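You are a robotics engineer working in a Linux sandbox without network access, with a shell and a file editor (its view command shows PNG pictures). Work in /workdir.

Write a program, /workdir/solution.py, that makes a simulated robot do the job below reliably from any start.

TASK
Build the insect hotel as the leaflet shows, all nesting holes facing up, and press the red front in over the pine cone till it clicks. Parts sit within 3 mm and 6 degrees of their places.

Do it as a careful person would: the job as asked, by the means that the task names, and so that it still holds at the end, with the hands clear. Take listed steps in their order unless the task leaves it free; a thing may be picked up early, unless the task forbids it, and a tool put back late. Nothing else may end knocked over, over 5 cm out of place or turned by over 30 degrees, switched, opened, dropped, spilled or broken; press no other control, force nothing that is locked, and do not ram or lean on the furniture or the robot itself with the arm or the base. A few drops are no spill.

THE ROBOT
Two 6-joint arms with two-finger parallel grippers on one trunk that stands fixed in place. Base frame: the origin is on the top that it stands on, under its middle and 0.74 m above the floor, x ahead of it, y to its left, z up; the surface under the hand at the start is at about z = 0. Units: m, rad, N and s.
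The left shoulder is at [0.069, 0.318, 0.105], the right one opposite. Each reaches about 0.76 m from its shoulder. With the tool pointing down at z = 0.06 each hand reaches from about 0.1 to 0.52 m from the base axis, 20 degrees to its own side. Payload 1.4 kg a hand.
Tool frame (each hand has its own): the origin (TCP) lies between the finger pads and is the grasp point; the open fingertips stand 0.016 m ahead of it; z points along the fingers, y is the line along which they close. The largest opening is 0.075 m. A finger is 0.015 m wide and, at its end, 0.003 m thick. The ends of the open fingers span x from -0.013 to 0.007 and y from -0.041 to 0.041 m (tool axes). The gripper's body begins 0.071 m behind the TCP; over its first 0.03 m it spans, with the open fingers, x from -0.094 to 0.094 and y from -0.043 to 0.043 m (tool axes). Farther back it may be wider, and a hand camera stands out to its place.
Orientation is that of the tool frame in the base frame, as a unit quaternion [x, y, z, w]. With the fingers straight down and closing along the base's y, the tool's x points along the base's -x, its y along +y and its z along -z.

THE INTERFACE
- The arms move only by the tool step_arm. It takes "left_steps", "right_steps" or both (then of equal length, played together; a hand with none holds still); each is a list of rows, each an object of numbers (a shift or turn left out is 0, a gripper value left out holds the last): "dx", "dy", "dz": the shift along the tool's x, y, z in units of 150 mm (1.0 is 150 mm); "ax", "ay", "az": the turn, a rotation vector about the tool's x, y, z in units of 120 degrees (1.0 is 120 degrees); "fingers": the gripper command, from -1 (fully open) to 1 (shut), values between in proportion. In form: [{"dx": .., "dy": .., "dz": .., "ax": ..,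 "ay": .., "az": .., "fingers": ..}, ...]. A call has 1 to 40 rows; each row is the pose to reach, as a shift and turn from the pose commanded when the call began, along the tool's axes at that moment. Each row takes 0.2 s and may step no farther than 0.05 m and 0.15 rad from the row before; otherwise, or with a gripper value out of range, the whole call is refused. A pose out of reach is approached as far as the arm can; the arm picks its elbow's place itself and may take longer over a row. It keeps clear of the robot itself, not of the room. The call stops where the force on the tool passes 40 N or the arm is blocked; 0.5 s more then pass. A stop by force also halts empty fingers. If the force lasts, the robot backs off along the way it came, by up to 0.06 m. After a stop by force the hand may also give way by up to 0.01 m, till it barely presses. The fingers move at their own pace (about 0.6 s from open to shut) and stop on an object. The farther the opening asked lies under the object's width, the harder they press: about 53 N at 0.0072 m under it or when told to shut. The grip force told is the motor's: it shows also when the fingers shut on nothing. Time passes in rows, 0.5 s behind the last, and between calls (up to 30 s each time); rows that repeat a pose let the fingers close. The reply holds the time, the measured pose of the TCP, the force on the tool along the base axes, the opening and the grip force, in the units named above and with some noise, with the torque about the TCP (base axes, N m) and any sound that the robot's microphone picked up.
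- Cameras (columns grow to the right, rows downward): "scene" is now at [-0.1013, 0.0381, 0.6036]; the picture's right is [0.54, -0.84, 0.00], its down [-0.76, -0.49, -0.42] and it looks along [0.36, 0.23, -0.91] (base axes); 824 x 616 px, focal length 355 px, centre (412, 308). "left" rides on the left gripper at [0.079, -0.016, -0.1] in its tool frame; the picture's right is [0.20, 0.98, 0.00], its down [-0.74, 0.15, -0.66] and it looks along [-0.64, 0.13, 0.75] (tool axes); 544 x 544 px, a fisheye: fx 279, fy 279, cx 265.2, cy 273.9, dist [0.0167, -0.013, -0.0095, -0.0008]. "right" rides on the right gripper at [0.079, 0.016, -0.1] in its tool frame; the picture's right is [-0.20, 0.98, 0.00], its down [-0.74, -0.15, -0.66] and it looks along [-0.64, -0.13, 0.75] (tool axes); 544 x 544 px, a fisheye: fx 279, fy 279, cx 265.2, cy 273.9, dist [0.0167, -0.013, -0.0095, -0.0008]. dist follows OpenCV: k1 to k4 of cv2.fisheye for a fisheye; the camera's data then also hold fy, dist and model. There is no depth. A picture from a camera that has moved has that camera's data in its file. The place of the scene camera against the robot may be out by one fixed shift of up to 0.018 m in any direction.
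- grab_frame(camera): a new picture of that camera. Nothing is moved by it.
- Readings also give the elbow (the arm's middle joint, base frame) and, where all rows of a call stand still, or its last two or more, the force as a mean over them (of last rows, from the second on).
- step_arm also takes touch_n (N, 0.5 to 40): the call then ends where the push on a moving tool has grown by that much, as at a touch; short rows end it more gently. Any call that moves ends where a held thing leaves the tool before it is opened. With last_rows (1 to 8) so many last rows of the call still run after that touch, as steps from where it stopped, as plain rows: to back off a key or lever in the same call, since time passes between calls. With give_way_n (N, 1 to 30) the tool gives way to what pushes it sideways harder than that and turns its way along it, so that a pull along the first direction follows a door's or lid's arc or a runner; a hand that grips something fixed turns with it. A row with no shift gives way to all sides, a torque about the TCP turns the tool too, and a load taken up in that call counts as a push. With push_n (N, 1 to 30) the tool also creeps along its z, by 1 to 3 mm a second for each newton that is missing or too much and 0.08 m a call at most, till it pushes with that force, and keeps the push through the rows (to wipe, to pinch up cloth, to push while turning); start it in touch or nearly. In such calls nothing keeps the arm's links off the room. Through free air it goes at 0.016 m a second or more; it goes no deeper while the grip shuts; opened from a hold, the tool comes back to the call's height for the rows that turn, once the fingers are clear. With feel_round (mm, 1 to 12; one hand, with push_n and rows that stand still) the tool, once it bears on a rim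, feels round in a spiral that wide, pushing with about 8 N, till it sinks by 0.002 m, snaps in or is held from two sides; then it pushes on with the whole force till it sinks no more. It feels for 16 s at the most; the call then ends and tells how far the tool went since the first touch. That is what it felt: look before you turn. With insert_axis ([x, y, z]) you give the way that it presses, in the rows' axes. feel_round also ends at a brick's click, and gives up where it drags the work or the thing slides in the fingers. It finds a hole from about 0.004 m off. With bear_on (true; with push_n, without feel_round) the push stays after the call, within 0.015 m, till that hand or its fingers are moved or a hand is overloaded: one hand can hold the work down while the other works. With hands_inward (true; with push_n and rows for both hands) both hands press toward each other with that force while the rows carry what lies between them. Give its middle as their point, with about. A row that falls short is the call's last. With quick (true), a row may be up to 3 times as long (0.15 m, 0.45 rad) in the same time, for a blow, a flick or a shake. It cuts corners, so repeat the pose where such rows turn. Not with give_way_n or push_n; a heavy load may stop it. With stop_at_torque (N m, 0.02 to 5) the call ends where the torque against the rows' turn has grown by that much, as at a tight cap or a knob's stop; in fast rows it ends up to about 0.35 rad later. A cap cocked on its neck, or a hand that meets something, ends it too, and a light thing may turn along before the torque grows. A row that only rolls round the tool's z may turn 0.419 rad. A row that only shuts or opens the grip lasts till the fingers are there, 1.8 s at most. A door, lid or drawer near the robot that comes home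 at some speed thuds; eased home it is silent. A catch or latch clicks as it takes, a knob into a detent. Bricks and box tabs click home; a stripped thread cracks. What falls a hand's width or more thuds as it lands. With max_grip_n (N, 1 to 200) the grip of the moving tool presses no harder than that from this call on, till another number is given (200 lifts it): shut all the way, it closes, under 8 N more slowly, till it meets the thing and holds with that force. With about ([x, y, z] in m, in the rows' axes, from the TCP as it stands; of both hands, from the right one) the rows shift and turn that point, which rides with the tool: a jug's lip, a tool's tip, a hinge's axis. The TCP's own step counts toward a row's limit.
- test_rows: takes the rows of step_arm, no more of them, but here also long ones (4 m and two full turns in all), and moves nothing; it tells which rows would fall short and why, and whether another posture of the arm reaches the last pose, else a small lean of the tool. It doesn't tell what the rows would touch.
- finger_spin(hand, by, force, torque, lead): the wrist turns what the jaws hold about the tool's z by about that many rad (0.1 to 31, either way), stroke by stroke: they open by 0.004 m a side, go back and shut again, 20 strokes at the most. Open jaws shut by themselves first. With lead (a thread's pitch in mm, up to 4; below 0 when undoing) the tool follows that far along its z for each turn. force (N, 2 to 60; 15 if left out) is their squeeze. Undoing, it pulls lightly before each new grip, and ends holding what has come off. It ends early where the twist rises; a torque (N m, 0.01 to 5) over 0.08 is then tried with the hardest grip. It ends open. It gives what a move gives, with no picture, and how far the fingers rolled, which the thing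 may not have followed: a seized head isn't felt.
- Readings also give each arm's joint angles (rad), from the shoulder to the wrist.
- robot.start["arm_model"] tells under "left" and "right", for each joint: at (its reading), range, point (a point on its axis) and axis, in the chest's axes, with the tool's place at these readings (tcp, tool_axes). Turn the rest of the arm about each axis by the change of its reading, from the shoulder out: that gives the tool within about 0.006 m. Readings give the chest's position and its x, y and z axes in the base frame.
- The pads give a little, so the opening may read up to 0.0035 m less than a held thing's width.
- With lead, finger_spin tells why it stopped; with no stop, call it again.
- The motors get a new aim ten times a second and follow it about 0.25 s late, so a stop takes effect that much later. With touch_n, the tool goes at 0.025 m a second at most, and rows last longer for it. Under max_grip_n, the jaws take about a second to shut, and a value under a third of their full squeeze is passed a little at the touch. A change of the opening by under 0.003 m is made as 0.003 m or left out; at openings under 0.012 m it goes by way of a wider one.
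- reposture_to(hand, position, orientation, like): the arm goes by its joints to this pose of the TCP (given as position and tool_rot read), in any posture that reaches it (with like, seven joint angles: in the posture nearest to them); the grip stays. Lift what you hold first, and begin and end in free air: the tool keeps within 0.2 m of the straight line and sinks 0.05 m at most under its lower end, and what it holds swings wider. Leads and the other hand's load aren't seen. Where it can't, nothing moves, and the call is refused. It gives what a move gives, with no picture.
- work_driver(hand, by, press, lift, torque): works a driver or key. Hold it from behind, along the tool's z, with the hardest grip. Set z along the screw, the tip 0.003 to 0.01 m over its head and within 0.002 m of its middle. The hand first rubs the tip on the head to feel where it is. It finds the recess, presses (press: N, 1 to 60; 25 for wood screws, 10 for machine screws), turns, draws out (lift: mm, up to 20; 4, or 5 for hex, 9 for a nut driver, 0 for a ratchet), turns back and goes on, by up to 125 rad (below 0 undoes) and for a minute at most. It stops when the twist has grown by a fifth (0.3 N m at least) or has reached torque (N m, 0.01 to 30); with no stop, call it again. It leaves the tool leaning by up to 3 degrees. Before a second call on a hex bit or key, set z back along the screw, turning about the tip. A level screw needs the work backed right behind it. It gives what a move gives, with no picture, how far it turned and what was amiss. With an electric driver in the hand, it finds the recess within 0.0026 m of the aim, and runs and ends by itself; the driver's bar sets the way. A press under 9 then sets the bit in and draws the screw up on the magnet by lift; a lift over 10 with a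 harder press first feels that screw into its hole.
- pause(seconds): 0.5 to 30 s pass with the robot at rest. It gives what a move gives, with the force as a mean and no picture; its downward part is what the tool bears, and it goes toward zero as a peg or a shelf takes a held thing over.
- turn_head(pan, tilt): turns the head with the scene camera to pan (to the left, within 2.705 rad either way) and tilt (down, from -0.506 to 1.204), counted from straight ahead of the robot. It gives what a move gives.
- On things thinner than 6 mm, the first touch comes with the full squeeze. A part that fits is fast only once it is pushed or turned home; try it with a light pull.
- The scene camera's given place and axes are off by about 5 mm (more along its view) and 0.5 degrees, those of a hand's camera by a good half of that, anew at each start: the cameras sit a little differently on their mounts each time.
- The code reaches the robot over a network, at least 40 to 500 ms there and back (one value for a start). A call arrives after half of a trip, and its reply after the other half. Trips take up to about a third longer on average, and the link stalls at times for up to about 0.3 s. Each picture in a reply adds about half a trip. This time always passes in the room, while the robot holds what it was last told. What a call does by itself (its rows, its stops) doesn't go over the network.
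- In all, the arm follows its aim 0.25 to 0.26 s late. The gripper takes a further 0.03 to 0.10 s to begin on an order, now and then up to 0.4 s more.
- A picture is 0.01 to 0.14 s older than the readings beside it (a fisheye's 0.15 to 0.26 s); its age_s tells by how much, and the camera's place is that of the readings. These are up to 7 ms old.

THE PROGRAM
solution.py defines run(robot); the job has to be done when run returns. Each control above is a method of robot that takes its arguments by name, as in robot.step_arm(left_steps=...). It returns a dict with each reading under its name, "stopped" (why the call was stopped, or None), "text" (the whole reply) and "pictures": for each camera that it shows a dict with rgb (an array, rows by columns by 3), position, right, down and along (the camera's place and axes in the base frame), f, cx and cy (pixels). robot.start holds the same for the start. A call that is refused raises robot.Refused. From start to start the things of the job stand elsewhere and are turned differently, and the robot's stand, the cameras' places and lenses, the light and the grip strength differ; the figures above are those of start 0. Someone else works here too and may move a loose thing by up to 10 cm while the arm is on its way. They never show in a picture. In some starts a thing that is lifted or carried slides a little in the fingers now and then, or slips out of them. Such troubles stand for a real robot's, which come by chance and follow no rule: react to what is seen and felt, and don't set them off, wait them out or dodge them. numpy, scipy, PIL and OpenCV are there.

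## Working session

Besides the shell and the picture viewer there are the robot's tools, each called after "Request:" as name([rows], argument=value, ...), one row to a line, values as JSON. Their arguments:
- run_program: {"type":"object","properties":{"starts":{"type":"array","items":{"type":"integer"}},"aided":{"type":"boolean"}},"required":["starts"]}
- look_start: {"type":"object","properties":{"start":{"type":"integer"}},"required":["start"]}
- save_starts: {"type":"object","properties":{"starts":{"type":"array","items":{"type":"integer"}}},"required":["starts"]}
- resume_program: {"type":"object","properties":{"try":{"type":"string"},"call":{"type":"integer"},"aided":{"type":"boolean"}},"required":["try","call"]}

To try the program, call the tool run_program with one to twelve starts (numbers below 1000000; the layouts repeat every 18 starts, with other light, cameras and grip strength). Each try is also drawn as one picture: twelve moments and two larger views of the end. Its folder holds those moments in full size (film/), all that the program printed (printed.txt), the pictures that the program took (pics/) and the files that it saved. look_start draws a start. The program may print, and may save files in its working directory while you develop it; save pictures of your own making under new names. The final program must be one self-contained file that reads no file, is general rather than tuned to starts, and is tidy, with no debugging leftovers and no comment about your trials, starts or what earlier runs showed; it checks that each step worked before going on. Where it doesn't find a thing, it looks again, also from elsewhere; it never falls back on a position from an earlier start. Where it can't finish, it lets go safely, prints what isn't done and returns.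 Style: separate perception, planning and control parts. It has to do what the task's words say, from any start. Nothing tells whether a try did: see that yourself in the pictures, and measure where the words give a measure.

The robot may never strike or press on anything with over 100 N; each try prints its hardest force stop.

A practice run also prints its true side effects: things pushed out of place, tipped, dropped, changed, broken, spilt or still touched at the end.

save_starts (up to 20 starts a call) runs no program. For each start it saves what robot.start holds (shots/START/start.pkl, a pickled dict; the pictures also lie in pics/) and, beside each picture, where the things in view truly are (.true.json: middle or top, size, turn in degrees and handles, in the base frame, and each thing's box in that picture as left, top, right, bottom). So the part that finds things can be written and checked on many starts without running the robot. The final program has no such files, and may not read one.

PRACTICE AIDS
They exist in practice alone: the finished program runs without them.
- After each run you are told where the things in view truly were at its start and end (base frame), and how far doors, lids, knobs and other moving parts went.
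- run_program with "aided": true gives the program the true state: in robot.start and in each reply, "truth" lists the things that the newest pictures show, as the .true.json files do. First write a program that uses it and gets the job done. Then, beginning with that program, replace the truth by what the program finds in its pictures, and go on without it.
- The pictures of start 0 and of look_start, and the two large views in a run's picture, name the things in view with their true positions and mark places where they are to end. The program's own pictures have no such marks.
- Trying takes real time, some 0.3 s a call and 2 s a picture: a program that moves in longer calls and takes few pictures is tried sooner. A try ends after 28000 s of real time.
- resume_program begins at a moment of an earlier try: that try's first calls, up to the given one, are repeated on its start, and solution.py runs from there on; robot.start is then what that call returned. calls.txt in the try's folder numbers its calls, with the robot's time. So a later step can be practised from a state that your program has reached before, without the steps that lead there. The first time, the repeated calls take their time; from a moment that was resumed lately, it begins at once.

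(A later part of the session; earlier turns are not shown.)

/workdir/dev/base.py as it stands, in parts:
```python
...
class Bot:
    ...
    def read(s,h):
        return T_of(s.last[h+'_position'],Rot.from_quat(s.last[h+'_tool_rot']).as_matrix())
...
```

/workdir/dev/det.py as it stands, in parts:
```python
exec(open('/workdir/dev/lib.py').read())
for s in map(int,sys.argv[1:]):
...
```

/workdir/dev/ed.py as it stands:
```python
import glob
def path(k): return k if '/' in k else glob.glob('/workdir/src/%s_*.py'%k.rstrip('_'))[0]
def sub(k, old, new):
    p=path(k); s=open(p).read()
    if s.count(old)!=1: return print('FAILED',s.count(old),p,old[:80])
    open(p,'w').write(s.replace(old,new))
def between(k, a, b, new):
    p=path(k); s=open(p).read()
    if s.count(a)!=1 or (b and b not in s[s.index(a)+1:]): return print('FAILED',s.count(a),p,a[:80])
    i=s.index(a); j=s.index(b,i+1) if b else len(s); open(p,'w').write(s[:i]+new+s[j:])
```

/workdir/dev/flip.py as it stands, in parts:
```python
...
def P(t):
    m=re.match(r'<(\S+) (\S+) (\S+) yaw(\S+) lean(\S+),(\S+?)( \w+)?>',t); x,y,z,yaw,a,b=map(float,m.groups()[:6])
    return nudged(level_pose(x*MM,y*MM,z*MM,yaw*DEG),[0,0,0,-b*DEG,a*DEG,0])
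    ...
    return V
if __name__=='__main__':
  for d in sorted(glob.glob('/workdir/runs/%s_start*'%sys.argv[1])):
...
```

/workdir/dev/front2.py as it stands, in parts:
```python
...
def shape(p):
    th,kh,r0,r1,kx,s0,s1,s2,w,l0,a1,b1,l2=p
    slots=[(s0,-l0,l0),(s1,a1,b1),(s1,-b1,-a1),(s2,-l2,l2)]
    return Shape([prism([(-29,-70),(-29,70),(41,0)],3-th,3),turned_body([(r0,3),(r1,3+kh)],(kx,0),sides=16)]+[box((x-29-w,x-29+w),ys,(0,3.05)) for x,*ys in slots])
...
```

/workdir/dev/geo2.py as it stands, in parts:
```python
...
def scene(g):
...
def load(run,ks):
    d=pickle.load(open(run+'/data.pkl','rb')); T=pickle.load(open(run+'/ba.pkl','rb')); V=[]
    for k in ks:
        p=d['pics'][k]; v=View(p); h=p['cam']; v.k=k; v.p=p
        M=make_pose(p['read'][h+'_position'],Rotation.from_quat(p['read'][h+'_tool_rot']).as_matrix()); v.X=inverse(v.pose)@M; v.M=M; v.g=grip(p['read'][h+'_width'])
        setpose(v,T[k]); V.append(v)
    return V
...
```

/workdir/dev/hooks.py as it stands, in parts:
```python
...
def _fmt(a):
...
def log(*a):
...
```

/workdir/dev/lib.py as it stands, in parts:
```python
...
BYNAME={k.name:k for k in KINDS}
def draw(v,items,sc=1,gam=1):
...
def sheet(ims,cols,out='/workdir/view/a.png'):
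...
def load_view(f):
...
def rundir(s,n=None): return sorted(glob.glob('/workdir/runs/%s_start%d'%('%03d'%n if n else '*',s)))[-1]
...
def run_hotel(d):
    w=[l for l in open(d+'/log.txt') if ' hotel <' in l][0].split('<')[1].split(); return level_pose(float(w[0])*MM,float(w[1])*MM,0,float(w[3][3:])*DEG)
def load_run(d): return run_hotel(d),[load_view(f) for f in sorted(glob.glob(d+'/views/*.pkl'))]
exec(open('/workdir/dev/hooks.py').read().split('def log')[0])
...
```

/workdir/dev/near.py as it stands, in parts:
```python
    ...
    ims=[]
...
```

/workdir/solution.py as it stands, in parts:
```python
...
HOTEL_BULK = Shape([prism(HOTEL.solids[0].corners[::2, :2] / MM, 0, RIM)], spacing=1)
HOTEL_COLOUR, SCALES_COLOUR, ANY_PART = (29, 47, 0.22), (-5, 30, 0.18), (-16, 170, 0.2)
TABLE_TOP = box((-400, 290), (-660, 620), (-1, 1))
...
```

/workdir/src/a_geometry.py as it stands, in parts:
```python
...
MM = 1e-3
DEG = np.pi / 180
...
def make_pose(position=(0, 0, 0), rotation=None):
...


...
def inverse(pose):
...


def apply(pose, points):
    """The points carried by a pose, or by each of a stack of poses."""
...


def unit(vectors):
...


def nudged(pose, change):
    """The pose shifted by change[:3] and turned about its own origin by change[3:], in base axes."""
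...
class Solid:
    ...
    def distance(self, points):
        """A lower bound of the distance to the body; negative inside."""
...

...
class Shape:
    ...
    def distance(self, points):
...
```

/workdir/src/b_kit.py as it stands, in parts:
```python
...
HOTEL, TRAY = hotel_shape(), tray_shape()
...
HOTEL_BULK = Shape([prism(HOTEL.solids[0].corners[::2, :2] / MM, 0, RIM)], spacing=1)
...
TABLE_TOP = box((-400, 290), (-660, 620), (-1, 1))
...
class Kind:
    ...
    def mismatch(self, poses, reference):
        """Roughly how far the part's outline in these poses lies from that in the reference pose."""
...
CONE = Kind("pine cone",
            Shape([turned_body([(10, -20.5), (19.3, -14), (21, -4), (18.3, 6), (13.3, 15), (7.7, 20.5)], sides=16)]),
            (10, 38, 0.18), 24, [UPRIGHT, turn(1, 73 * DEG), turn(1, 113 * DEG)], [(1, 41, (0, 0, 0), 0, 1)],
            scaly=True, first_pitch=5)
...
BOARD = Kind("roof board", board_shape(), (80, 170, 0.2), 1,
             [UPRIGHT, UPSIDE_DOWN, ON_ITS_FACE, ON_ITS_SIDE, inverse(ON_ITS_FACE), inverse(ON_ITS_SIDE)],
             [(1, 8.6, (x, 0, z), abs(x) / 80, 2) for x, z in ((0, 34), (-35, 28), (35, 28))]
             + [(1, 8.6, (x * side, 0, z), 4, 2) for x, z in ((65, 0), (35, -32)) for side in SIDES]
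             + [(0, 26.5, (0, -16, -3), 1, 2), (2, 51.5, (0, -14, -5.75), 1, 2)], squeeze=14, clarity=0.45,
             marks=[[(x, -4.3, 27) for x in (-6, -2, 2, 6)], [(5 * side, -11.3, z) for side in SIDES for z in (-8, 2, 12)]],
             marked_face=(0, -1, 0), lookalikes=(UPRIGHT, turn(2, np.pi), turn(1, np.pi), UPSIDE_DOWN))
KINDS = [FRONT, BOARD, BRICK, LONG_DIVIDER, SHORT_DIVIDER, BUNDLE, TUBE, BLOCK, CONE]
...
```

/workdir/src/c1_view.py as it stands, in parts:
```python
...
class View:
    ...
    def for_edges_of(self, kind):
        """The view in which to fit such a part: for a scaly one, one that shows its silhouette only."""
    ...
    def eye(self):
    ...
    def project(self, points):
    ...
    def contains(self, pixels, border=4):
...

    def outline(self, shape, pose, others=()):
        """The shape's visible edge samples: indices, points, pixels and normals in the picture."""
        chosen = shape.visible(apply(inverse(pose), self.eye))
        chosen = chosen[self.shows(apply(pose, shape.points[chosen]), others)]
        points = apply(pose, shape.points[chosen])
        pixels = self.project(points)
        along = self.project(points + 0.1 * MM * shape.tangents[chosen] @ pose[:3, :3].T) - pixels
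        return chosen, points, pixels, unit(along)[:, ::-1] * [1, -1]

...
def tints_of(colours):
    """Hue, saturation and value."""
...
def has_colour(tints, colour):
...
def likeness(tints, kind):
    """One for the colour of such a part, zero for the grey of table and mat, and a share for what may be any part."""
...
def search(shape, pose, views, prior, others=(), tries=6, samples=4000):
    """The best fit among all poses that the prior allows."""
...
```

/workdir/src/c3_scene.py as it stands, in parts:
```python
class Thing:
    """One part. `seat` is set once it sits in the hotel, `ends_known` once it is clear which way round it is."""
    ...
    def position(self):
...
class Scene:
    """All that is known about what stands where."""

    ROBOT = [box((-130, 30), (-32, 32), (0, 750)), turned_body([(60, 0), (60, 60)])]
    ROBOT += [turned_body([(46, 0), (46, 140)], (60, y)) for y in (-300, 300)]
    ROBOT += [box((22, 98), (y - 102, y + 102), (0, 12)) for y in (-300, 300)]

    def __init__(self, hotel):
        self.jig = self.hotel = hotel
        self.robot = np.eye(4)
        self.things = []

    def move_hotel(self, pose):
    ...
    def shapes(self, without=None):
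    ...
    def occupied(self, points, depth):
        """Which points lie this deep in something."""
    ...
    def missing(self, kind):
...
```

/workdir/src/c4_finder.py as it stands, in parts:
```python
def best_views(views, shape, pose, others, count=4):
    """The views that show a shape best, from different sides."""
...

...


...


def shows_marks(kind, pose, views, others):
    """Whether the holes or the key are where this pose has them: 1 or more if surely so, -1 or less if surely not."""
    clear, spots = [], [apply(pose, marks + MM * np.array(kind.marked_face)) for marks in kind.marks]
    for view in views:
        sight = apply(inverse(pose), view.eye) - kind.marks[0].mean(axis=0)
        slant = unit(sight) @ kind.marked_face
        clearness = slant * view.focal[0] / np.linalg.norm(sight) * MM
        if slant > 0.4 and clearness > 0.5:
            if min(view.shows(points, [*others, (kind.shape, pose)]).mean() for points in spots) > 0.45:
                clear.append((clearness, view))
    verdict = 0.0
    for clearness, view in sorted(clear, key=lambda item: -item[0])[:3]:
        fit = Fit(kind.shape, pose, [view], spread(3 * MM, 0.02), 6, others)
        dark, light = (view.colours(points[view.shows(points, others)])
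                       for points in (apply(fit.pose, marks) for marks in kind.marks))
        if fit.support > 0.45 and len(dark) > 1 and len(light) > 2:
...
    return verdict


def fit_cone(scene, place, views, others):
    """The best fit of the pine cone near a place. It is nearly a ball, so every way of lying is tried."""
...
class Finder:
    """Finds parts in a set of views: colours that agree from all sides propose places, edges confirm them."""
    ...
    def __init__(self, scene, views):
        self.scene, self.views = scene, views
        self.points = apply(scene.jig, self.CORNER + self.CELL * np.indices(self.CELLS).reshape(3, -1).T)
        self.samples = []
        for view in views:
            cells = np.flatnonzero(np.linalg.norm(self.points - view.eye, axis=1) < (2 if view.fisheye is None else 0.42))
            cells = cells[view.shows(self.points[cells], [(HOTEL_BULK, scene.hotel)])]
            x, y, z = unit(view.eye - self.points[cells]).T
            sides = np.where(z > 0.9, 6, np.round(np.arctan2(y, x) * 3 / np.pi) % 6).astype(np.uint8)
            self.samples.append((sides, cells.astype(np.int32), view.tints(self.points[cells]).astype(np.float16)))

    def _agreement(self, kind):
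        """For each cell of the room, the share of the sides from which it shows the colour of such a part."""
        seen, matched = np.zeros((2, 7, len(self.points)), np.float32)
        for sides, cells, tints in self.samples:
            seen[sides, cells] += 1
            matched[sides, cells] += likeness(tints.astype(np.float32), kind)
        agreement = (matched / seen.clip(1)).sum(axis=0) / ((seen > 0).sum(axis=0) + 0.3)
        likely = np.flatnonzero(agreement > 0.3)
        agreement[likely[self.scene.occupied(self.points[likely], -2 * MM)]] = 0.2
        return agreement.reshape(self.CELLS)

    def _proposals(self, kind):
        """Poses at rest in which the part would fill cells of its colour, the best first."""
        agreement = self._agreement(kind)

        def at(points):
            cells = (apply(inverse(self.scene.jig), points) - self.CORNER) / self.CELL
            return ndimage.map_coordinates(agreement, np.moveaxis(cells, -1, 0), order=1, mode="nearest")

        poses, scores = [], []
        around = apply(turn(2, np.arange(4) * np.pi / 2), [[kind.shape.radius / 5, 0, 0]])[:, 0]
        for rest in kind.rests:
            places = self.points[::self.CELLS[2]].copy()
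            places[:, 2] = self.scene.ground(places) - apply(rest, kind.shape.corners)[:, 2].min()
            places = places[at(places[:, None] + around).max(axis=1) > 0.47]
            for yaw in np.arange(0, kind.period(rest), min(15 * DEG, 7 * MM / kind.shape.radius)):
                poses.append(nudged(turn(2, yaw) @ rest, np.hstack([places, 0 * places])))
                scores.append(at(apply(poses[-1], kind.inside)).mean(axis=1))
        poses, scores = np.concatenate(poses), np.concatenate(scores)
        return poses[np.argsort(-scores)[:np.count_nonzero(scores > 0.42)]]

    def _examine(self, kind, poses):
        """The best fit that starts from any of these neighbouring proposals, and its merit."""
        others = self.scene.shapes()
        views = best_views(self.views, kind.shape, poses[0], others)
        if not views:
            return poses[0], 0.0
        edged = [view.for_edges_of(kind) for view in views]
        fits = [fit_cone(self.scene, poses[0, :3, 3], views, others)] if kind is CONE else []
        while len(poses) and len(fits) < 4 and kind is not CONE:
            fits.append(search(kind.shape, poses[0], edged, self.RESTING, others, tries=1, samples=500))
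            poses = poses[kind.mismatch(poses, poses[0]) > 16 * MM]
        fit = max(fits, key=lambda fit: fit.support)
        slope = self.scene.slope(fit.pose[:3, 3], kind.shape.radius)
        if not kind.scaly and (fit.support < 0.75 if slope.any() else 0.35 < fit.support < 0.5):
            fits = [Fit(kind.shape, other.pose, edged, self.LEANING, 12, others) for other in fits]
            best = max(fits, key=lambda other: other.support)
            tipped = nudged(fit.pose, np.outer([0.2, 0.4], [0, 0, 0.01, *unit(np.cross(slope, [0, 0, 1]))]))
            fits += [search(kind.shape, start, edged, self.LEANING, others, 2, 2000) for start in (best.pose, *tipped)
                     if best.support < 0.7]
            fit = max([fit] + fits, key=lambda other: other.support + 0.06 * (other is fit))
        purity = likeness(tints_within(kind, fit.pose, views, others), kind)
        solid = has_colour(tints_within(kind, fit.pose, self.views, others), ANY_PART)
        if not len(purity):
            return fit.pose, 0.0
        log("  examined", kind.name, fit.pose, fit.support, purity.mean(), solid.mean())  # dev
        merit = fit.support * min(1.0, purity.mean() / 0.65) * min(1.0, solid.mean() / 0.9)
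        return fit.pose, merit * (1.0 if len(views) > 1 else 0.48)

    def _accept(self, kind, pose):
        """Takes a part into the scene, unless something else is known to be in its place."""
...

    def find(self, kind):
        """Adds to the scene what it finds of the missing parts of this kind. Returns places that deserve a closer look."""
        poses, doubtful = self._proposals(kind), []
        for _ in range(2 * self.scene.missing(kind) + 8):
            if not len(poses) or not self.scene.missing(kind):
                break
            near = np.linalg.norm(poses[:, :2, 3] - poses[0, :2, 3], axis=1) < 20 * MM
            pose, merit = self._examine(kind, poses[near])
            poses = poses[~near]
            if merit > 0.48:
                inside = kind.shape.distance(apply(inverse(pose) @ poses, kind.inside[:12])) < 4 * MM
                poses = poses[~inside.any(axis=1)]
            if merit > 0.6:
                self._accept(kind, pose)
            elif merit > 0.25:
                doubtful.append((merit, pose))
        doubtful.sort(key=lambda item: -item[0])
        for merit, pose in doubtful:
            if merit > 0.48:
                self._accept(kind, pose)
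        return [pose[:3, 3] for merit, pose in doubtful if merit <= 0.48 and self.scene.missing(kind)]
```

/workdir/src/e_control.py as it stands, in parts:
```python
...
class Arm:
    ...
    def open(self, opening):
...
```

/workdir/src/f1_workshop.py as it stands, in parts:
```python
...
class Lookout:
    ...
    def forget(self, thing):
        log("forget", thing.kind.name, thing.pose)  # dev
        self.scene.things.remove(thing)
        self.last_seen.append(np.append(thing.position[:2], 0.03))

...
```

View /workdir/view/a.png

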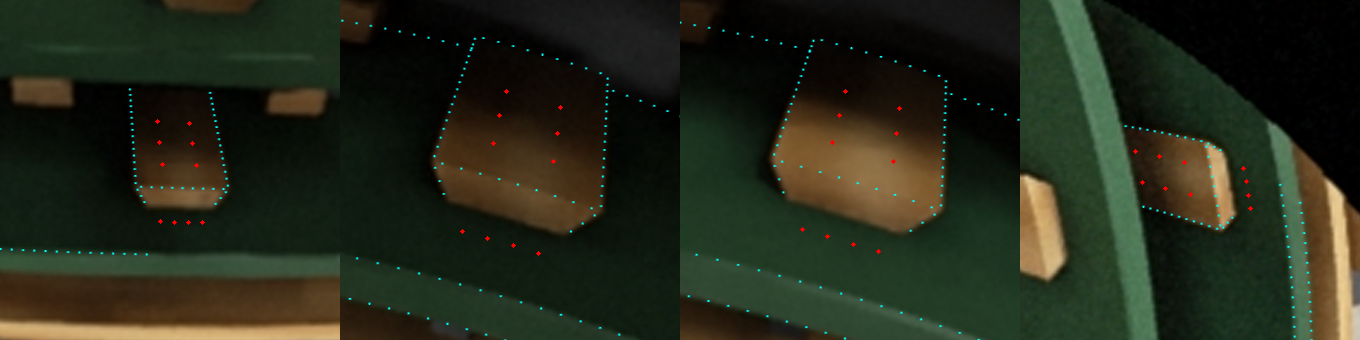

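```bash
cd /workdir; cat > /tmp/e.py <<'E'
exec(open('/workdir/dev/ed.py').read())
between('c4','''            contrast = 1 - np.median''','''    return verdict
''','''            answer = judge_key(dark, light) if kind is BOARD else judge_holes(dark, light, kind.colour)
            log("    marks", kind.name, pose, clearness, answer)  # dev
            verdict += clearness * answer * (2 if answer > 0 else min(clearness, 1))
''')
sub('c4','''def shows_marks(''','''def judge_holes(within, around, colour):
    """From the colours within the expected holes and around them: 1 for holes, -1 for a plain face, else 0."""
    contrast = 1 - np.median(within[:, 0]) / max(around[:, 0].min(), 1e-3)
    return 1 if contrast > 0.3 else -int(contrast < 0.15 and has_colour(tints_of(around), colour).mean() > 0.5)


def judge_key(above, upon):
    """From the colours above a board's expected key and upon it: 1 for wood under green, -1 for one colour, else 0."""
    green, wooden = ([has_colour(tints_of(colours), colour).mean() > 0.6 for colours in (above, upon)]
                     for colour in (BOARD.colour, KEY_COLOUR))
    return 1 if green[0] and wooden[1] else -int(all(green) or all(wooden))


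def shows_marks(''')
sub('b','''HOTEL_COLOUR, SCALES_COLOUR, ANY_PART = (29, 47, 0.22), (-5, 30, 0.18), (-16, 170, 0.2)''','''HOTEL_COLOUR, KEY_COLOUR, SCALES_COLOUR, ANY_PART = (29, 47, 0.22), (12, 50, 0.2), (-5, 30, 0.18), (-16, 170, 0.2)''')
sub('b','''for z in (-10, 0, 10)]],''','''for z in (-8, 2, 12)]],''')
E
python /tmp/e.py; python dev/flip.py '02[024]' | sed 's/False//g; s/True//g; s/<.*>//; s/  */ /g; s/02._start//' | paste -sd'|' | fold -w 4000 | cut -c1-4000
```

```text
36 [ 1.4 -1.2 0. 0. ] [1.1 0. 0. 0. ] |39 [ 0. -0.5 0. 0. ] [0. 0. 0. 0.] | 408 [2.14 0.00] [ 2.4 0. -0.8 0. ]| 478 [0.00 0.00] [0. 0. 0. 0.]| 500 [2.14 0.00] [ 2.4 0. -0.8 0. ]|41 [ 0. -1.5 0. 0. ] [0. 0. 0. 0.] | 494 [2.16 0.00] [ 2.3 0. -0.8 0. ]|42 [ 1.4 -1. 0. 0. ] [ 0. -0.6 0. 0. ] | 490 [0.00 -1.19] [ 0. -1.4 0. -1. ]|43 [ 0. -1.4 0. 0. ] [1.2 0. 0. 0. ] | 422 [0.00 -1.23] [ 0. -1.5 0. -1.1]| 442 [0.00 -1.20] [ 0. -1.4 0. -1. ]|45 [0. 0. 0. 0.] [ 0. -0.8 0. 0. ] | 441 [0.00 -1.23] [ 0. -1.5 0. -1. ]|46 [0. 0. 0. 0.] [ 1.6 -1. 0. 0. ] | 533 [2.15 0.00] [ 2.4 0. -0.8 0. ]| 594 [0.00 -1.19] [ 0. -1.4 0. -1. ]|47 [ 1.8 0. -0.6 0. ] [ 1.6 -0.5 0. 0. ] | 578 [0.00 0.00] [0. 0. 0. 0.]| 625 [0.00 -1.07] [ 0. -1.3 0. 0. ]| 647 [0.00 -1.06] [ 0. -1.2 0. 0. ]| 669 [0.00 -1.08] [ 0. -1.3 0. 0. ]|48 [ 0. -1. 0. 0.] [0. 0. 0. 0.] | 456 [0.00 -1.26] [ 0. -1.5 0. -1.1]| 497 [0.00 -1.27] [ 0. -1.5 0. -1.1]| 523 [0.00 0.00] [0. 0. 0. 0.]| 548 [0.00 0.00] [0. 0. 0. 0.]|49 [ 0. -1.3 0. 0. ] [0. 0. 0. 0.] | 428 [0.00 0.00] [0. 0. 0. 0.]|37 [1.1 0. 0. 0. ] [ 0. -0.6 0. -0.7] | 535 [2.38 0.00] [ 2.7 0. -1. 0. ]| 572 [0.00 0.00] [0. 0. 0. 0.]|38 [0. 0. 0. 0.] [ 1.8 -0.5 0. 0. ] | 426 [0.00 -1.04] [ 0. -1.2 0. -0.8]|40 [ 0. -1.3 0. 0. ] [0. 0. 0. 0.] | 458 [0.00 -1.24] [ 0. -1.4 0. 0. ]|44 [ 1.5 -1. 0. 0. ] [1.2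 0. 0. 0. ] |50 [ 2.5 -1.8 0. -0.6] [0. 0. 0. 0.] | 622 [0.00 0.00] [0. 0. 0. 0.]|51 [ 0. -1.1 0. -0.3] [0. 0. 0. 0.] | 572 [2.12 0.00] [ 2.3 0. -0.8 0. ]|52 [0. 0. 0. 0.] [ 0. -1.5 0. 0. ] | 496 [0.00 -1.18] [ 0. -1.4 0. -1. ]|65 [ 0. -1.4 0. -0.5] [0. 0. 0. 0.] | 618 [2.32 0.00] [ 2.7 0. -1. 0. ]| 752 [1.40 0.00] [1.7 0. 0. 0. ]|66 [ 0. -1.3 0. 0. ] [0. 0. 0. 0.] | 540 [0.00 -1.22] [ 0. -1.4 0. 0. ]|71 [1.4 0. 0. 0. ] [ 4.2 -0.6 0. 0. ] | 422 [0.00 -1.23] [ 0. -1.4 0. 0. ]|54 [0. 0. 0. 0.] [ 1.5 -0.6 0. 0. ] | 107 [0.00 0.00] [0. 0. 0. 0.]| 477 [2.11 0.00] [-1.2 0. 0. 0. ]| 498 [2.12 0.00] [-1.2 0. 0. 0. ]| 521 [2.13 0.00] [-1.2 0. 0. 0. ]| 544 [2.13 0.00] [-1.2 0. 0. 0. ]| 567 [2.15 0.00] [-1.2 0. 1.9 0. ]| 590 [2.14 0.00] [-1.2 0. 0. 0. ]| 613 [2.14 0.00] [-1.2 0. 0. 0. ]| 1029 [0.00 2.32] [-1.4 0. 0. 0. ]|55 [1.1 0. 0. 0. ] [ 2.1 -0.7 0. 0. ] |56 [ 2.4 -0.7 0. 0. ] [0. 0. 0. 0.] | 232 [0.00 -1.21] [ 0. -1.4 0. 0. ]|57 [ 0. -0.7 0. -0.3] [0. 0. 0. 0.] |58 [ 0. -1. 0. 0.] [0. 0. 0. 0.] | 199 [2.40 0.00] [ 2.7 0. -1. 0. ]| 228 [2.22 0.00] [2.6 0. 0. 0. ]| 617 [0.00 -1.11] [ 0. -1.3 0. 0. ]| 635 [0.00 -1.12] [ 0. -1.3 0. 0. ]| 654 [0.00 -1.12] [ 0. -1.3 0. 0. ]| 672 [0.00 -1.13] [ 0. -1.3 0. 0. ]| 691 [0.00 -1.13] [ 0. -1.4 0. 0. ]| 710 [0.00 -1.13] [ 0. -1.3 0. 0. ]| 817 [0.00 -1.11] [ 0. -1.3 0. 0. ]| 936 [0.00 -1.06] [ 0. -1.3 0. 0. ]| 954 [0.00 -1.04] [ 0. -1.2 0. 0. ]| 974 [0.00 -1.04] [ 0. -1.2 0. 0. ]| 994 [0.00 -1.05] [ 0. -1.2 0. 0. ]| 1015 [0.00 -1.05] [ 0. -1.3 0. 0. ]| 1034 [0.00 -0.94] [ 0. -1.2 0. 0. ]| 1054 [0.00 -0.92] [ 0. -1.1 0. 0. ]| 1075 [0.00 -0.68] [ 0. -0.8 0. -0.5]| 1098 [0.00 -0.69] [ 0. -0.9 0. -0.6]| 1120 [0.00 -0.69] [ 0. -0.9 0. -0.5]| 1140 [0.00 -0.69] [ 0. -0.9 0. -0.6]| 1161 [0.00 -0.69] [ 0. -0.9 0. -0.6]| 1184 [0.00 -0.69] [ 0. -0.9 0.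 -0.5]| 1206 [0.00 0.00] [0. 0. 0. 0.]| 1228 [0.00 0.00] [0. 0. 0. 0.]| 1250 [0.00 0.00] [0. 0. 0. 0.]| 1274 [0.00 0.00] [0. 0. 0. 0.]| 1296 [0.00 0.00] [0. 0. 0. 0.]|59 [ 0. -0.3 0. 0. ] [ 0. -0.4 0. 0. ] |60 [ 1.4 -0.5 0. 0. ] [0. 0. 0. 0.] | 138 [2.15 0.00] [ 2.4 0. -0.8 0. ]|61 [ 1.4 -1.9 0. -0.7] [ 1.6 -0.5 0. 0. ] |62 [ 0. -0.9 0. 0. ] [0. 0. 0. 0.] | 204 [2.35 0.00] [ 2.6 0. -0.9 0. ]|64 [ 0. -0.5 0. 0. ] [ 0. -0.6 0. 0. ] | 289 [0.00 -1.20] [ 0. -1.4 0. -1. ]| 376 [-1.29 0.00] [ 0. -1.3 0. -1.2]| 635 [0.00 -1.48] [ 0. -1.5 0. -1.4]| 713 [0.00 -1.49] [ 0. -1.5 0. -1.4]
```

```bash
cd /workdir; grep -n -A10 "^def nudged" src/a_geometry.py; grep -n -A22 "^def likeness" src/*.py | cut -d- -f3- | head -30; cat > /tmp/e.py <<'E'
exec(open('/workdir/dev/ed.py').read())
between('c4','''    def _agreement(self, kind):''','''        poses, scores = [], []''','''    def _agreement(self, kind):
        """A function that tells for points of the room from what share of the sides they show the colour of such a part."""
        seen, matched = np.zeros((2, 7, len(self.points)), np.float32)
        for sides, cells, tints in self.samples:
            seen[sides, cells] += 1
            matched[sides, cells] += likeness(tints.astype(np.float32), kind)
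        agreement = (matched / seen.clip(1)).sum(axis=0) / ((seen > 0).sum(axis=0) + 0.3)
        likely = np.flatnonzero(agreement > 0.3)
        agreement[likely[self.scene.occupied(self.points[likely], -2 * MM)]] = 0.2

        def at(points):
            cells = (apply(inverse(self.scene.jig), points) - self.CORNER) / self.CELL
            return ndimage.map_coordinates(agreement.reshape(self.CELLS), np.moveaxis(cells, -1, 0), order=1, mode="nearest")

        return at

    def _resting(self, kind, at):
        """Poses at rest on the ground in which the part would fill cells of its colour, the best first."""
''')
between('c4','''    def _examine(self, kind, poses):''','''        fit = max(fits, key=lambda fit: fit.support)
        slope''','''    def _tumbled(self, kind, at):
        """As _resting, for a part that leans or lies on others: random poses, each improved by small changes."""
        random, places = np.random.default_rng(0), self.points[np.argsort(-at(self.points))[:1500]]

        def scores(poses):
            lowest = apply(poses, kind.shape.corners)[..., 2].min(axis=-1)
            return at(apply(poses, kind.inside)).mean(axis=-1) * (lowest > -2 * MM) - lowest

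        turns = Rotation.random(20000, random_state=0).as_rotvec()
        poses = nudged(np.eye(4), np.hstack([random.choice(places, len(turns)), turns]))
        poses = poses[np.argsort(-scores(poses))[:400]]
        for step in np.linspace(1, 0.3, 40):
            changed = nudged(poses, random.normal(0, step * np.repeat([5 * MM, 0.15], 3), (len(poses), 6)))
            poses = np.where((scores(changed) > scores(poses))[:, None, None], changed, poses)
        return poses[np.argsort(-scores(poses))[:np.count_nonzero(scores(poses) > 0.55)]]

    def _examine(self, kind, poses, starts, prior):
        """The best fit that starts from any of these neighbouring proposals, and its merit."""
        others = self.scene.shapes()
        views = best_views(self.views, kind.shape, poses[0], others)
        if not views:
            return poses[0], 0.0
        edged = [view.for_edges_of(kind) for view in views]
        fits = [fit_cone(self.scene, poses[0, :3, 3], views, others)] if kind is CONE else []
        while len(poses) and len(fits) < starts and kind is not CONE:
            fits.append(search(kind.shape, poses[0], edged, prior, others, tries=1, samples=500))
            poses = poses[kind.mismatch(poses, poses[0]) > 16 * MM]
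''')
between('c4','''    def find(self, kind):''','''        doubtful.sort(''','''    def _candidates(self, kind):
        """Yields fitted poses with their merit, for as long as such a part is missing."""
        at, is_stray = self._agreement(kind), sum(map(self.scene.missing, KINDS)) <= 2 and kind is not CONE
        for propose, places, starts, prior in ((self._resting, 2 * self.scene.missing(kind) + 8, 4, self.RESTING),
                                               (self._tumbled, 3, 20, self.LEANING))[:1 + is_stray]:
            poses = propose(kind, at) if self.scene.missing(kind) else []
            for _ in range(places):
                if len(poses) and self.scene.missing(kind):
                    near = np.linalg.norm(poses[:, :2, 3] - poses[0, :2, 3], axis=1) < 20 * MM
                    pose, merit = self._examine(kind, poses[near], starts, prior)
                    inside = kind.shape.distance(apply(inverse(pose) @ poses, kind.inside[:12])) < 4 * MM
                    poses = poses[~(near | inside.any(axis=1) & (merit > 0.48))]
                    yield pose, merit

    def find(self, kind):
        """Adds to the scene what it finds of the missing parts of this kind. Returns places that deserve a closer look."""
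        doubtful = []
        for pose, merit in self._candidates(kind):
            if merit > 0.6:
                self._accept(kind, pose)
            elif merit > 0.25:
                doubtful.append((merit, pose))
''')
E
python /tmp/e.py
cat > dev/refind.py <<'E'
# refind.py RUN START FROM TO 'kind' : replays the search for a lost part with the views of these calls
exec(open('/workdir/dev/lib.py').read())
import re
def P(t):
    m=re.match(r'<(\S+) (\S+) (\S+) yaw(\S+) lean(\S+),(\S+?)( \w+)?>',t); x,y,z,yaw,a,b=map(float,m.groups()[:6])
    zz=np.array([np.sin(a*DEG),np.sin(b*DEG),0]); zz[2]=np.sqrt(max(1e-6,1-zz@zz))*(-1 if m[7]==' DOWN' else 1)
    xx=np.array([np.cos(yaw*DEG),np.sin(yaw*DEG),0]); xx[2]=-(xx@zz)/zz[2] if abs(xx@zz)>.03 else 0; zz=unit(zz); xx=unit(xx-zz*(xx@zz))
    return make_pose(np.array([x,y,z])*MM,np.column_stack([xx,np.cross(zz,xx),zz]))
def views(d,lo,hi):
    V=[]
    for f in sorted(glob.glob(d+'/views/*.pkl')):
        c=pickle.load(open(f,'rb'))['call']
        if c>hi: break
        if c>=lo: V.append(load_view(f))
    return V
def scene_at(d,call):
    L=[l for l in open(d+'/log.txt') if '   thing ' in l]; c=max(int(l.split()[0]) for l in L if int(l.split()[0])<=call); sc=Scene(run_hotel(d))
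    for l in L:
        if int(l.split()[0])==c: sc.things.append(Thing(BYNAME[l.split('thing ')[1].split(' <')[0]],P(re.search('<.*>',l)[0])))
    return sc
def refind(run,s,lo,hi,name,near=None):
    d=rundir(s,run); k=BYNAME[name]; sc=scene_at(d,hi); V=views(d,lo,hi)
    sc.things=[t for t in sc.things if t.kind is not k or near is not None and np.linalg.norm(t.position[:2]-np.array(near)*MM)>.03]
    n=len(sc.things); sc.missing=lambda kk:int(kk is k and len(sc.things)==n)
    t=time.time(); dd=Finder(sc,V).find(k); found=sc.things[n:]; print(s,lo,name,[_fmt(x.pose) for x in found],len(V),'views %.0fs'%(time.time()-t))
    ims=[]
    for x in found:
        for v in best_views(V,k.shape,x.pose,sc.shapes(x),2):
            im=draw(v,[(k.shape,x.pose,sc.shapes(x))],1); u=v.project(x.position[None])[0].astype(int); ims.append(im[max(0,u[1]-130):u[1]+130,max(0,u[0]-130):u[0]+130])
    return ims
if __name__=='__main__':
    ims=[]
    for a in sys.argv[1:]: a=a.split(','); ims+=refind(*map(int,a[:4]),a[4],list(map(int,a[5:])) or None)
    if ims: sheet(ims,6)
E
V=1 python dev/refind.py "24,57,99,110,long divider" "24,55,82,100,short divider" "24,62,263,272,roof board" "24,61,166,176,long divider" 2>&1 | cut -c1-130 | tail -40
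```

```text
73:def nudged(pose, change):
74-    """The pose shifted by change[:3] and turned about its own origin by change[3:], in base axes."""
75-    change = np.asarray(change, float)
76-    result = pose + np.zeros((*change.shape[:-1], 4, 4))
77-    result[..., :3, :3] = Rotation.from_rotvec(change[..., 3:]).as_matrix() @ pose[..., :3, :3]
78-    result[..., :3, 3] += change[..., :3]
79-    return result
80-
81-
82-def difference(pose, reference):
83-    """The change that `nudged` needs to take the reference to the pose."""
src/c1_view.py:128:def likeness(tints, kind):
    """One for the colour of such a part, zero for the grey of table and mat, and a share for what may be any part."""
    return np.where(looks_scaly(tints) if kind.scaly else has_colour(tints, kind.colour), 1.0, 0.4 * has_colour(tints, ANY_PART))


def sample(image, pixels):
    """The image's values at a two-dimensional array of pixels."""
    return cv2.remap(image, pixels.astype(np.float32), None, cv2.INTER_LINEAR, borderMode=cv2.BORDER_REPLICATE)


class EdgeMatches:
    """The edges that a picture shows near the outline of a shape."""

    FAINTEST = 2.0

    def __init__(self, view, shape, pose, reach, others=()):
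        self.view = view
        self.chosen, points, self.pixels, self.normals = view.outline(shape, pose, others)
        self.local = shape.points[self.chosen]
        sight = apply(inverse(pose), view.eye) - self.local
        crease = np.sum(sight * shape.first[self.chosen], axis=1) * np.sum(sight * shape.second[self.chosen], axis=1) > 0
        self.worth = np.where(shape.on_hole[self.chosen], 0.05, np.where(crease, 0.35, 1.0))
        if not len(points):
  examined short divider <246.0 446.9 77.2 yaw-165.3 lean83.4,-6.6 LYING> 0.32 0.536 0.539
  examined short divider <277.9 473.8 77.4 yaw32.6 lean-9.5,80.5 LYING> 0.283 0.614 0.752
  examined short divider <397.9 48.8 38.1 yaw63.9 lean0.1,0.0> 0.26 0.816 0.843
  examined short divider <277.2 126.8 82.5 yaw-49.3 lean89.5,0.4 LYING> 0.33 0.775 0.771
  examined short divider <246.0 416.9 77.8 yaw-150.5 lean67.3,-22.7 LYING> 0.308 0.646 0.624
  examined short divider <301.2 501.9 47.6 yaw80.3 lean34.0,1.3> 0.354 0.635 0.61
  examined short divider <250.6 136.3 93.4 yaw47.2 lean79.7,0.6 LYING> 0.399 0.728 0.612
  examined short divider <257.3 380.7 77.3 yaw-42.6 lean87.6,0.8 LYING> 0.436 0.764 0.626
  examined short divider <329.9 206.1 110.1 yaw62.7 lean-56.6,30.8 LYING> 0.31 0.838 0.881
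  examined short divider <279.2 188.6 92.2 yaw-115.8 lean66.0,-23.5 LYING> 0.263 0.898 0.872
  examined short divider <304.2 158.4 107.8 yaw-174.1 lean8.1,-24.0 DOWN> 0.331 0.927 0.867
55 82 short divider [] 7 views 26s
  examined roof board <431.1 -158.6 76.6 yaw78.1 lean86.5,-2.2 LYING> 0.485 0.587 0.667
  examined roof board <415.9 -157.4 78.2 yaw33.6 lean69.2,-8.8 DOWN> 0.458 0.547 0.667
  examined roof board <421.6 -187.8 84.2 yaw73.4 lean38.1,-48.1 LYING> 0.462 0.833 0.833
  examined roof board <398.9 -152.8 84.0 yaw-39.2 lean-68.2,-6.9 DOWN> 0.602 0.353 0.633
  examined roof board <400.0 -149.9 84.5 yaw122.7 lean-72.9,17.1 LYING> 0.251 0.513 0.633
  examined roof board <461.3 -212.1 27.2 yaw-179.9 lean-0.2,81.5 LYING> 0.794 1 1
  examined roof board <437.3 -166.9 108.0 yaw-5.0 lean46.6,-15.2 DOWN> 0.535 0.6 0.6
  examined roof board <381.2 -188.9 85.9 yaw-129.6 lean-33.9,-51.9 LYING> 0.402 0.727 0.767
  examined roof board <398.0 -157.8 73.7 yaw-74.6 lean-84.2,2.5 LYING> 0.49 0.573 0.733
  examined roof board <446.3 -203.9 58.0 yaw18.8 lean39.2,0.5> 0.426 0.88 0.9
  examined roof board <465.6 -212.4 26.7 yaw-0.8 lean-1.1,-81.9 LYING> 0.784 1 1
  examined roof board <402.1 -172.8 69.2 yaw160.8 lean49.6,23.2> 0.559 1 1
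  examined roof board <400.3 -165.9 70.6 yaw158.5 lean49.1,27.3> 0.673 0.84 0.9
62 263 roof board [] 4 views 6s
  examined long divider <169.9 174.5 82.5 yaw-179.9 lean85.3,-4.7 LYING> 0.394 0.617 0.625
  examined long divider <212.1 133.6 101.0 yaw138.6 lean-11.3,75.4 LYING> 0.435 0.845 0.732
  examined long divider <260.0 102.2 106.0 yaw130.4 lean-85.3,-4.7 LYING> 0.352 0.733 0.776
  examined long divider <355.6 -3.3 94.3 yaw-170.4 lean-32.5,57.5 LYING> 0.247 0.709 0.768
  examined long divider <269.9 105.0 106.1 yaw-66.5 lean-87.5,-2.4 LYING> 0.346 0.751 0.794
  examined long divider <150.8 190.4 82.5 yaw-161.9 lean-38.0,-52.0 LYING> 0.426 0.4 0.4
  examined long divider <180.2 139.4 82.5 yaw-31.7 lean50.5,-39.5 LYING> 0.344 0.506 0.494
  examined long divider <371.9 13.5 94.7 yaw102.1 lean87.8,2.1 LYING> 0.228 0.635 0.711
  examined long divider <358.8 -26.2 94.0 yaw-124.7 lean-77.7,12.3 LYING> 0.226 0.617 0.679
  examined long divider <400.0 3.0 106.6 yaw15.6 lean69.7,-14.0 LYING> 0.394 0.66 0.718
  examined long divider <174.7 167.6 91.1 yaw-39.1 lean-8.7,-67.0 DOWN> 0.45 0.648 0.627
  examined long divider <234.0 189.7 111.3 yaw-13.5 lean-40.9,-13.0> 0.45 0.537 0.531
  examined long divider <266.5 176.0 106.9 yaw170.6 lean-17.8,-46.8> 0.351 0.59 0.627
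61 166 long divider [] 4 views 25s
```

```bash
cd /workdir; cat > /tmp/e.py <<'E'
exec(open('/workdir/dev/ed.py').read())
sub('c1','''    def outline(self, shape, pose, others=()):''','''    def in_line_with(self, points, others):
        """Which of these points in the picture show within the outline of another (shape, pose)."""
        covered = np.zeros(self.rgb.shape[:2], np.uint8)
        for shape, pose in others:
            pixels = self.project(apply(pose, shape.points))
            if self.contains(pixels).any():
                cv2.fillConvexPoly(covered, cv2.convexHull(pixels[self.contains(pixels)].astype(np.int32)), 1)
        columns, rows = self.project(points).astype(int).T
        return covered[rows, columns] > 0

    def outline(self, shape, pose, others=()):''')
sub('c4','''            self.samples.append((sides, cells.astype(np.int32), view.tints(self.points[cells]).astype(np.float16)))''',
'''            self.samples.append((sides, cells.astype(np.int32), view.tints(self.points[cells]).astype(np.float16),
                                 view.in_line_with(self.points[cells], scene.shapes())))''')
sub('c4','''        for sides, cells, tints in self.samples:''','''        for sides, cells, tints, explained in self.samples:''')
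sub('c4','''+= likeness(tints.astype(np.float32), kind)''','''+= np.minimum(likeness(tints.astype(np.float32), kind), 1 - 0.55 * explained)''')
E
python /tmp/e.py; V=1 python dev/refind.py "24,57,99,110,long divider" "24,57,99,141,long divider" "24,55,82,100,short divider" "24,62,263,272,roof board" "24,61,166,176,long divider" 2>&1 | cut -c1-130 | awk '!/examined/ || $(NF-2)>0.5' | tail -40
```

```text
  examined long divider <269.3 195.0 101.6 yaw32.6 lean-32.9,-48.1 DOWN> 0.569 0.933 0.933
  examined long divider <288.6 190.0 112.0 yaw21.5 lean-24.4,65.6 LYING> 0.603 0.56 0.52
  examined long divider <281.4 218.7 111.1 yaw19.0 lean28.0,46.7> 0.629 0.586 0.586
  examined long divider <238.4 239.1 104.5 yaw25.9 lean-35.1,-27.2 DOWN> 0.542 0.833 0.833
  examined long divider <268.0 314.1 99.8 yaw-7.6 lean0.7,85.3 LYING> 0.521 0.8 0.8
  examined long divider <191.3 235.3 91.4 yaw21.6 lean-2.8,79.5 LYING> 0.741 1 1
  examined long divider <229.3 253.2 84.0 yaw86.3 lean14.8,-62.3 DOWN> 0.632 0.9 0.9
  examined long divider <225.8 251.2 90.2 yaw84.8 lean-12.0,64.4> 0.654 0.933 0.933
  examined long divider <267.7 239.8 98.6 yaw26.2 lean-9.5,74.6 LYING> 0.844 1 1
  examined long divider <235.7 258.5 73.0 yaw87.5 lean14.7,-62.7 DOWN> 0.688 0.9 0.9
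  examined long divider <238.7 213.6 93.2 yaw29.8 lean51.5,-32.5> 0.825 0.667 0.667
57 99 long divider [] 4 views 8s
57 99 long divider [] 16 views 22s
  examined short divider <390.8 65.3 31.0 yaw23.2 lean23.2,-66.8 LYING> 0.834 1 1
55 82 short divider ['<390.8 65.3 31.0 yaw23.2 lean23.2,-66.8 LYING>'] 7 views 17s
  examined roof board <398.9 -152.8 84.0 yaw-39.2 lean-68.2,-6.9 DOWN> 0.602 0.353 0.633
  examined roof board <461.3 -212.1 27.2 yaw-179.9 lean-0.2,81.5 LYING> 0.794 1 1
  examined roof board <437.3 -166.9 108.0 yaw-5.0 lean46.6,-15.2 DOWN> 0.535 0.6 0.6
  examined roof board <458.1 -210.7 30.7 yaw-0.1 lean0.0,-81.1 LYING> 0.786 1 1
  examined roof board <448.9 -206.7 40.6 yaw179.6 lean0.4,79.9 LYING> 0.752 1 1
  examined roof board <381.2 -165.5 47.9 yaw156.2 lean55.2,17.3> 0.721 0.173 0.333
62 263 roof board [] 4 views 7s
  examined long divider <418.9 -12.5 29.7 yaw167.7 lean12.3,77.7 LYING> 0.843 1 0.989
61 166 long divider ['<418.9 -12.5 29.7 yaw167.7 lean12.3,77.7 LYING>'] 4 views 2s
```

```bash
cd /workdir; grep -n -B14 -A3 "TRAY.* = " src/b_kit.py | cut -c1-170 | head -60; V=1 python dev/refind.py "24,57,99,141,long divider" | cut -c1-120 | tail -5;  V=1 python dev/refind.py "24,55,414,440,long divider" "24,55,414,492,long divider" "24,59,76,168,short divider" 2>&1 | cut -c1-130 | awk '!/examined/ || $(NF-2)>0.45' | tail
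```

```text
67-
68-
69-def tray_shape():
70-    """The mat with the hotel's jig, the tube rack and the stands for the boards, in the jig's axes."""
71-    solids = [box((-84, 195), (-400, 400), (0, MAT_TOP)), box((-78.5, -68.5), (-79, 79), (MAT_TOP, 24))]
72-    solids += [box(xs, (149, 371), (MAT_TOP, 19)) for xs in ((-71, -63), (-37, -3), (23, 31))]
73-    solids += [box((-70, 30), ys, (MAT_TOP, 19)) for ys in ((149, 157), (183, 217), (243, 277), (303, 337), (363, 371))]
74-    for side in SIDES:
75-        solids.append(box((-64, 15), (92.5 * side, 102.5 * side), (MAT_TOP, 24)))
76-        solids += [box(xs, (y + 5.3 * side, y + 15.3 * side), (MAT_TOP, 23))
77-                   for xs in ((53, 72), (138, 157)) for y in (-165, -225, -290, -355)]
78-    return Shape(solids, spacing=5 * MM)
79-
80-
81:HOTEL, TRAY = hotel_shape(), tray_shape()
82-HOTEL_IN_JIG = Shape(HOTEL.solids + TRAY.solids, spacing=4 * MM)
83-HOTEL_BULK = Shape([prism(HOTEL.solids[0].corners[::2, :2] / MM, 0, RIM)], spacing=1)
84-HOTEL_COLOUR, KEY_COLOUR, SCALES_COLOUR, ANY_PART = (29, 47, 0.22), (12, 50, 0.2), (-5, 30, 0.18), (-16, 170, 0.2)
  examined long divider <577.8 420.1 82.6 yaw58.3 lean60.1,-29.9 LYING> 0.192 0.624 0.519
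  examined long divider <564.1 517.9 84.3 yaw11.3 lean25.5,6.2> 0.274 0.692 0.573
  examined long divider <600.1 516.5 103.3 yaw-161.2 lean17.7,-71.8 LYING> 0.363 0.55 0.433
  examined long divider <544.0 520.9 71.6 yaw-141.3 lean-11.7,-42.0 DOWN> 0.318 0.617 0.517
57 99 long divider [] 16 views 24s
55 414 long divider [] 0 views 0s
55 414 long divider [] 0 views 0s
59 76 short divider [] 37 views 24s
```

```bash
cd /workdir; cat > /tmp/e.py <<'E'
exec(open('/workdir/dev/ed.py').read())
between('c1','''    def in_line_with(''','''            if self.contains(pixels).any():''','''    def in_line_with(self, points, clouds):
        """Which of these points in the picture show within the outline of one of the clouds of points."""
        covered = np.zeros(self.rgb.shape[:2], np.uint8)
        for pixels in map(self.project, clouds):
''')
sub('c4','''view.in_line_with(self.points[cells], scene.shapes())''','''view.in_line_with(self.points[cells], known)''')
sub('c4','''        self.samples = []
''','''        known = [apply(pose, shape.points) for shape, pose in scene.shapes()]
        known += [apply(scene.jig, solid.corners) for solid in TRAY.solids[1:]]
        self.samples = []
''')
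sub('c4','''        random, places = np.random.default_rng(0), self.points[np.argsort(-at(self.points))[:1500]]
''','''        random, distances = np.random.default_rng(0), np.linalg.norm(self.points - self.scene.lost_at[kind], axis=1)
        places = self.points[np.argsort(2 * np.maximum(distances, 0.12) - at(self.points))[:1000]]
''')
sub('c4','''        at, is_stray = self._agreement(kind), sum(map(self.scene.missing, KINDS)) <= 2 and kind is not CONE''','''        at, is_stray = self._agreement(kind), kind in self.scene.lost_at and kind is not CONE''')
sub('c3','''        self.things = []
''','''        self.things, self.lost_at = [], {}
''')
sub('c3','''    """All that is known about what stands where."""''','''    """All that is known about what stands where. `lost_at` tells for a kind of part where one was last lost."""''')
sub('f1','''        self.last_seen.append(np.append(thing.position[:2], 0.03))''','''        self.scene.lost_at[thing.kind] = np.append(thing.position[:2], 0.03)
        self.last_seen.append(self.scene.lost_at[thing.kind])''')
E
python /tmp/e.py; sed -i "s|sorted(glob.glob(d+'/views/\*.pkl'))|sorted(glob.glob(d+'/views/*.pkl'),key=lambda f:(len(f),f))|" dev/refind.py dev/near.py dev/flip.py
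python - <<'E'
s=open('/workdir/dev/refind.py').read()
s=s.replace("    n=len(sc.things);","    l=[l for l in open(d+'/log.txt') if 'forget '+name in l and int(l.split()[0])<=lo][-1]; sc.lost_at[k]=np.append(P(re.search('<.*>',l)[0])[:2,3],.03)\n    n=len(sc.things);")
open('/workdir/dev/refind.py','w').write(s)
E
V=1 python dev/refind.py "24,57,99,110,long divider" "24,57,99,141,long divider" "24,55,414,440,long divider" "24,55,414,492,long divider" "24,59,77,168,short divider" "24,54,124,131,roof board,367,37" 2>&1 | cut -c1-130 | awk '!/examined/ || $(NF-2)>0.45' | tail -30
```

```text
  examined long divider <610.4 372.7 86.6 yaw129.3 lean12.9,-72.9 LYING> 0.496 0.329 0.304
  examined long divider <615.0 343.3 78.0 yaw177.6 lean54.8,21.4 DOWN> 0.6 0 0
  examined long divider <162.7 317.9 89.8 yaw60.6 lean5.9,58.4> 0.537 0.913 0.87
57 99 long divider [] 4 views 5s
  examined long divider <461.6 -304.6 35.7 yaw-174.4 lean1.4,50.6> 0.765 1 1
57 99 long divider ['<461.6 -304.6 35.7 yaw-174.4 lean1.4,50.6>'] 16 views 13s
  examined long divider <511.4 318.4 93.6 yaw-161.9 lean-46.4,9.0 DOWN> 0.458 0.473 0.58
55 414 long divider [] 11 views 12s
  examined long divider <362.0 72.0 60.3 yaw155.6 lean-22.7,-66.8 LYING> 0.727 1 1
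55 414 long divider ['<362.0 72.0 60.3 yaw155.6 lean-22.7,-66.8 LYING>'] 33 views 19s
59 77 short divider [] 37 views 22s
  examined roof board <367.4 36.9 45.9 yaw-179.8 lean-0.1,33.5> 0.737 0.908 1
54 124 roof board ['<367.4 36.9 45.9 yaw-179.8 lean-0.1,33.5>'] 3 views 16s
```

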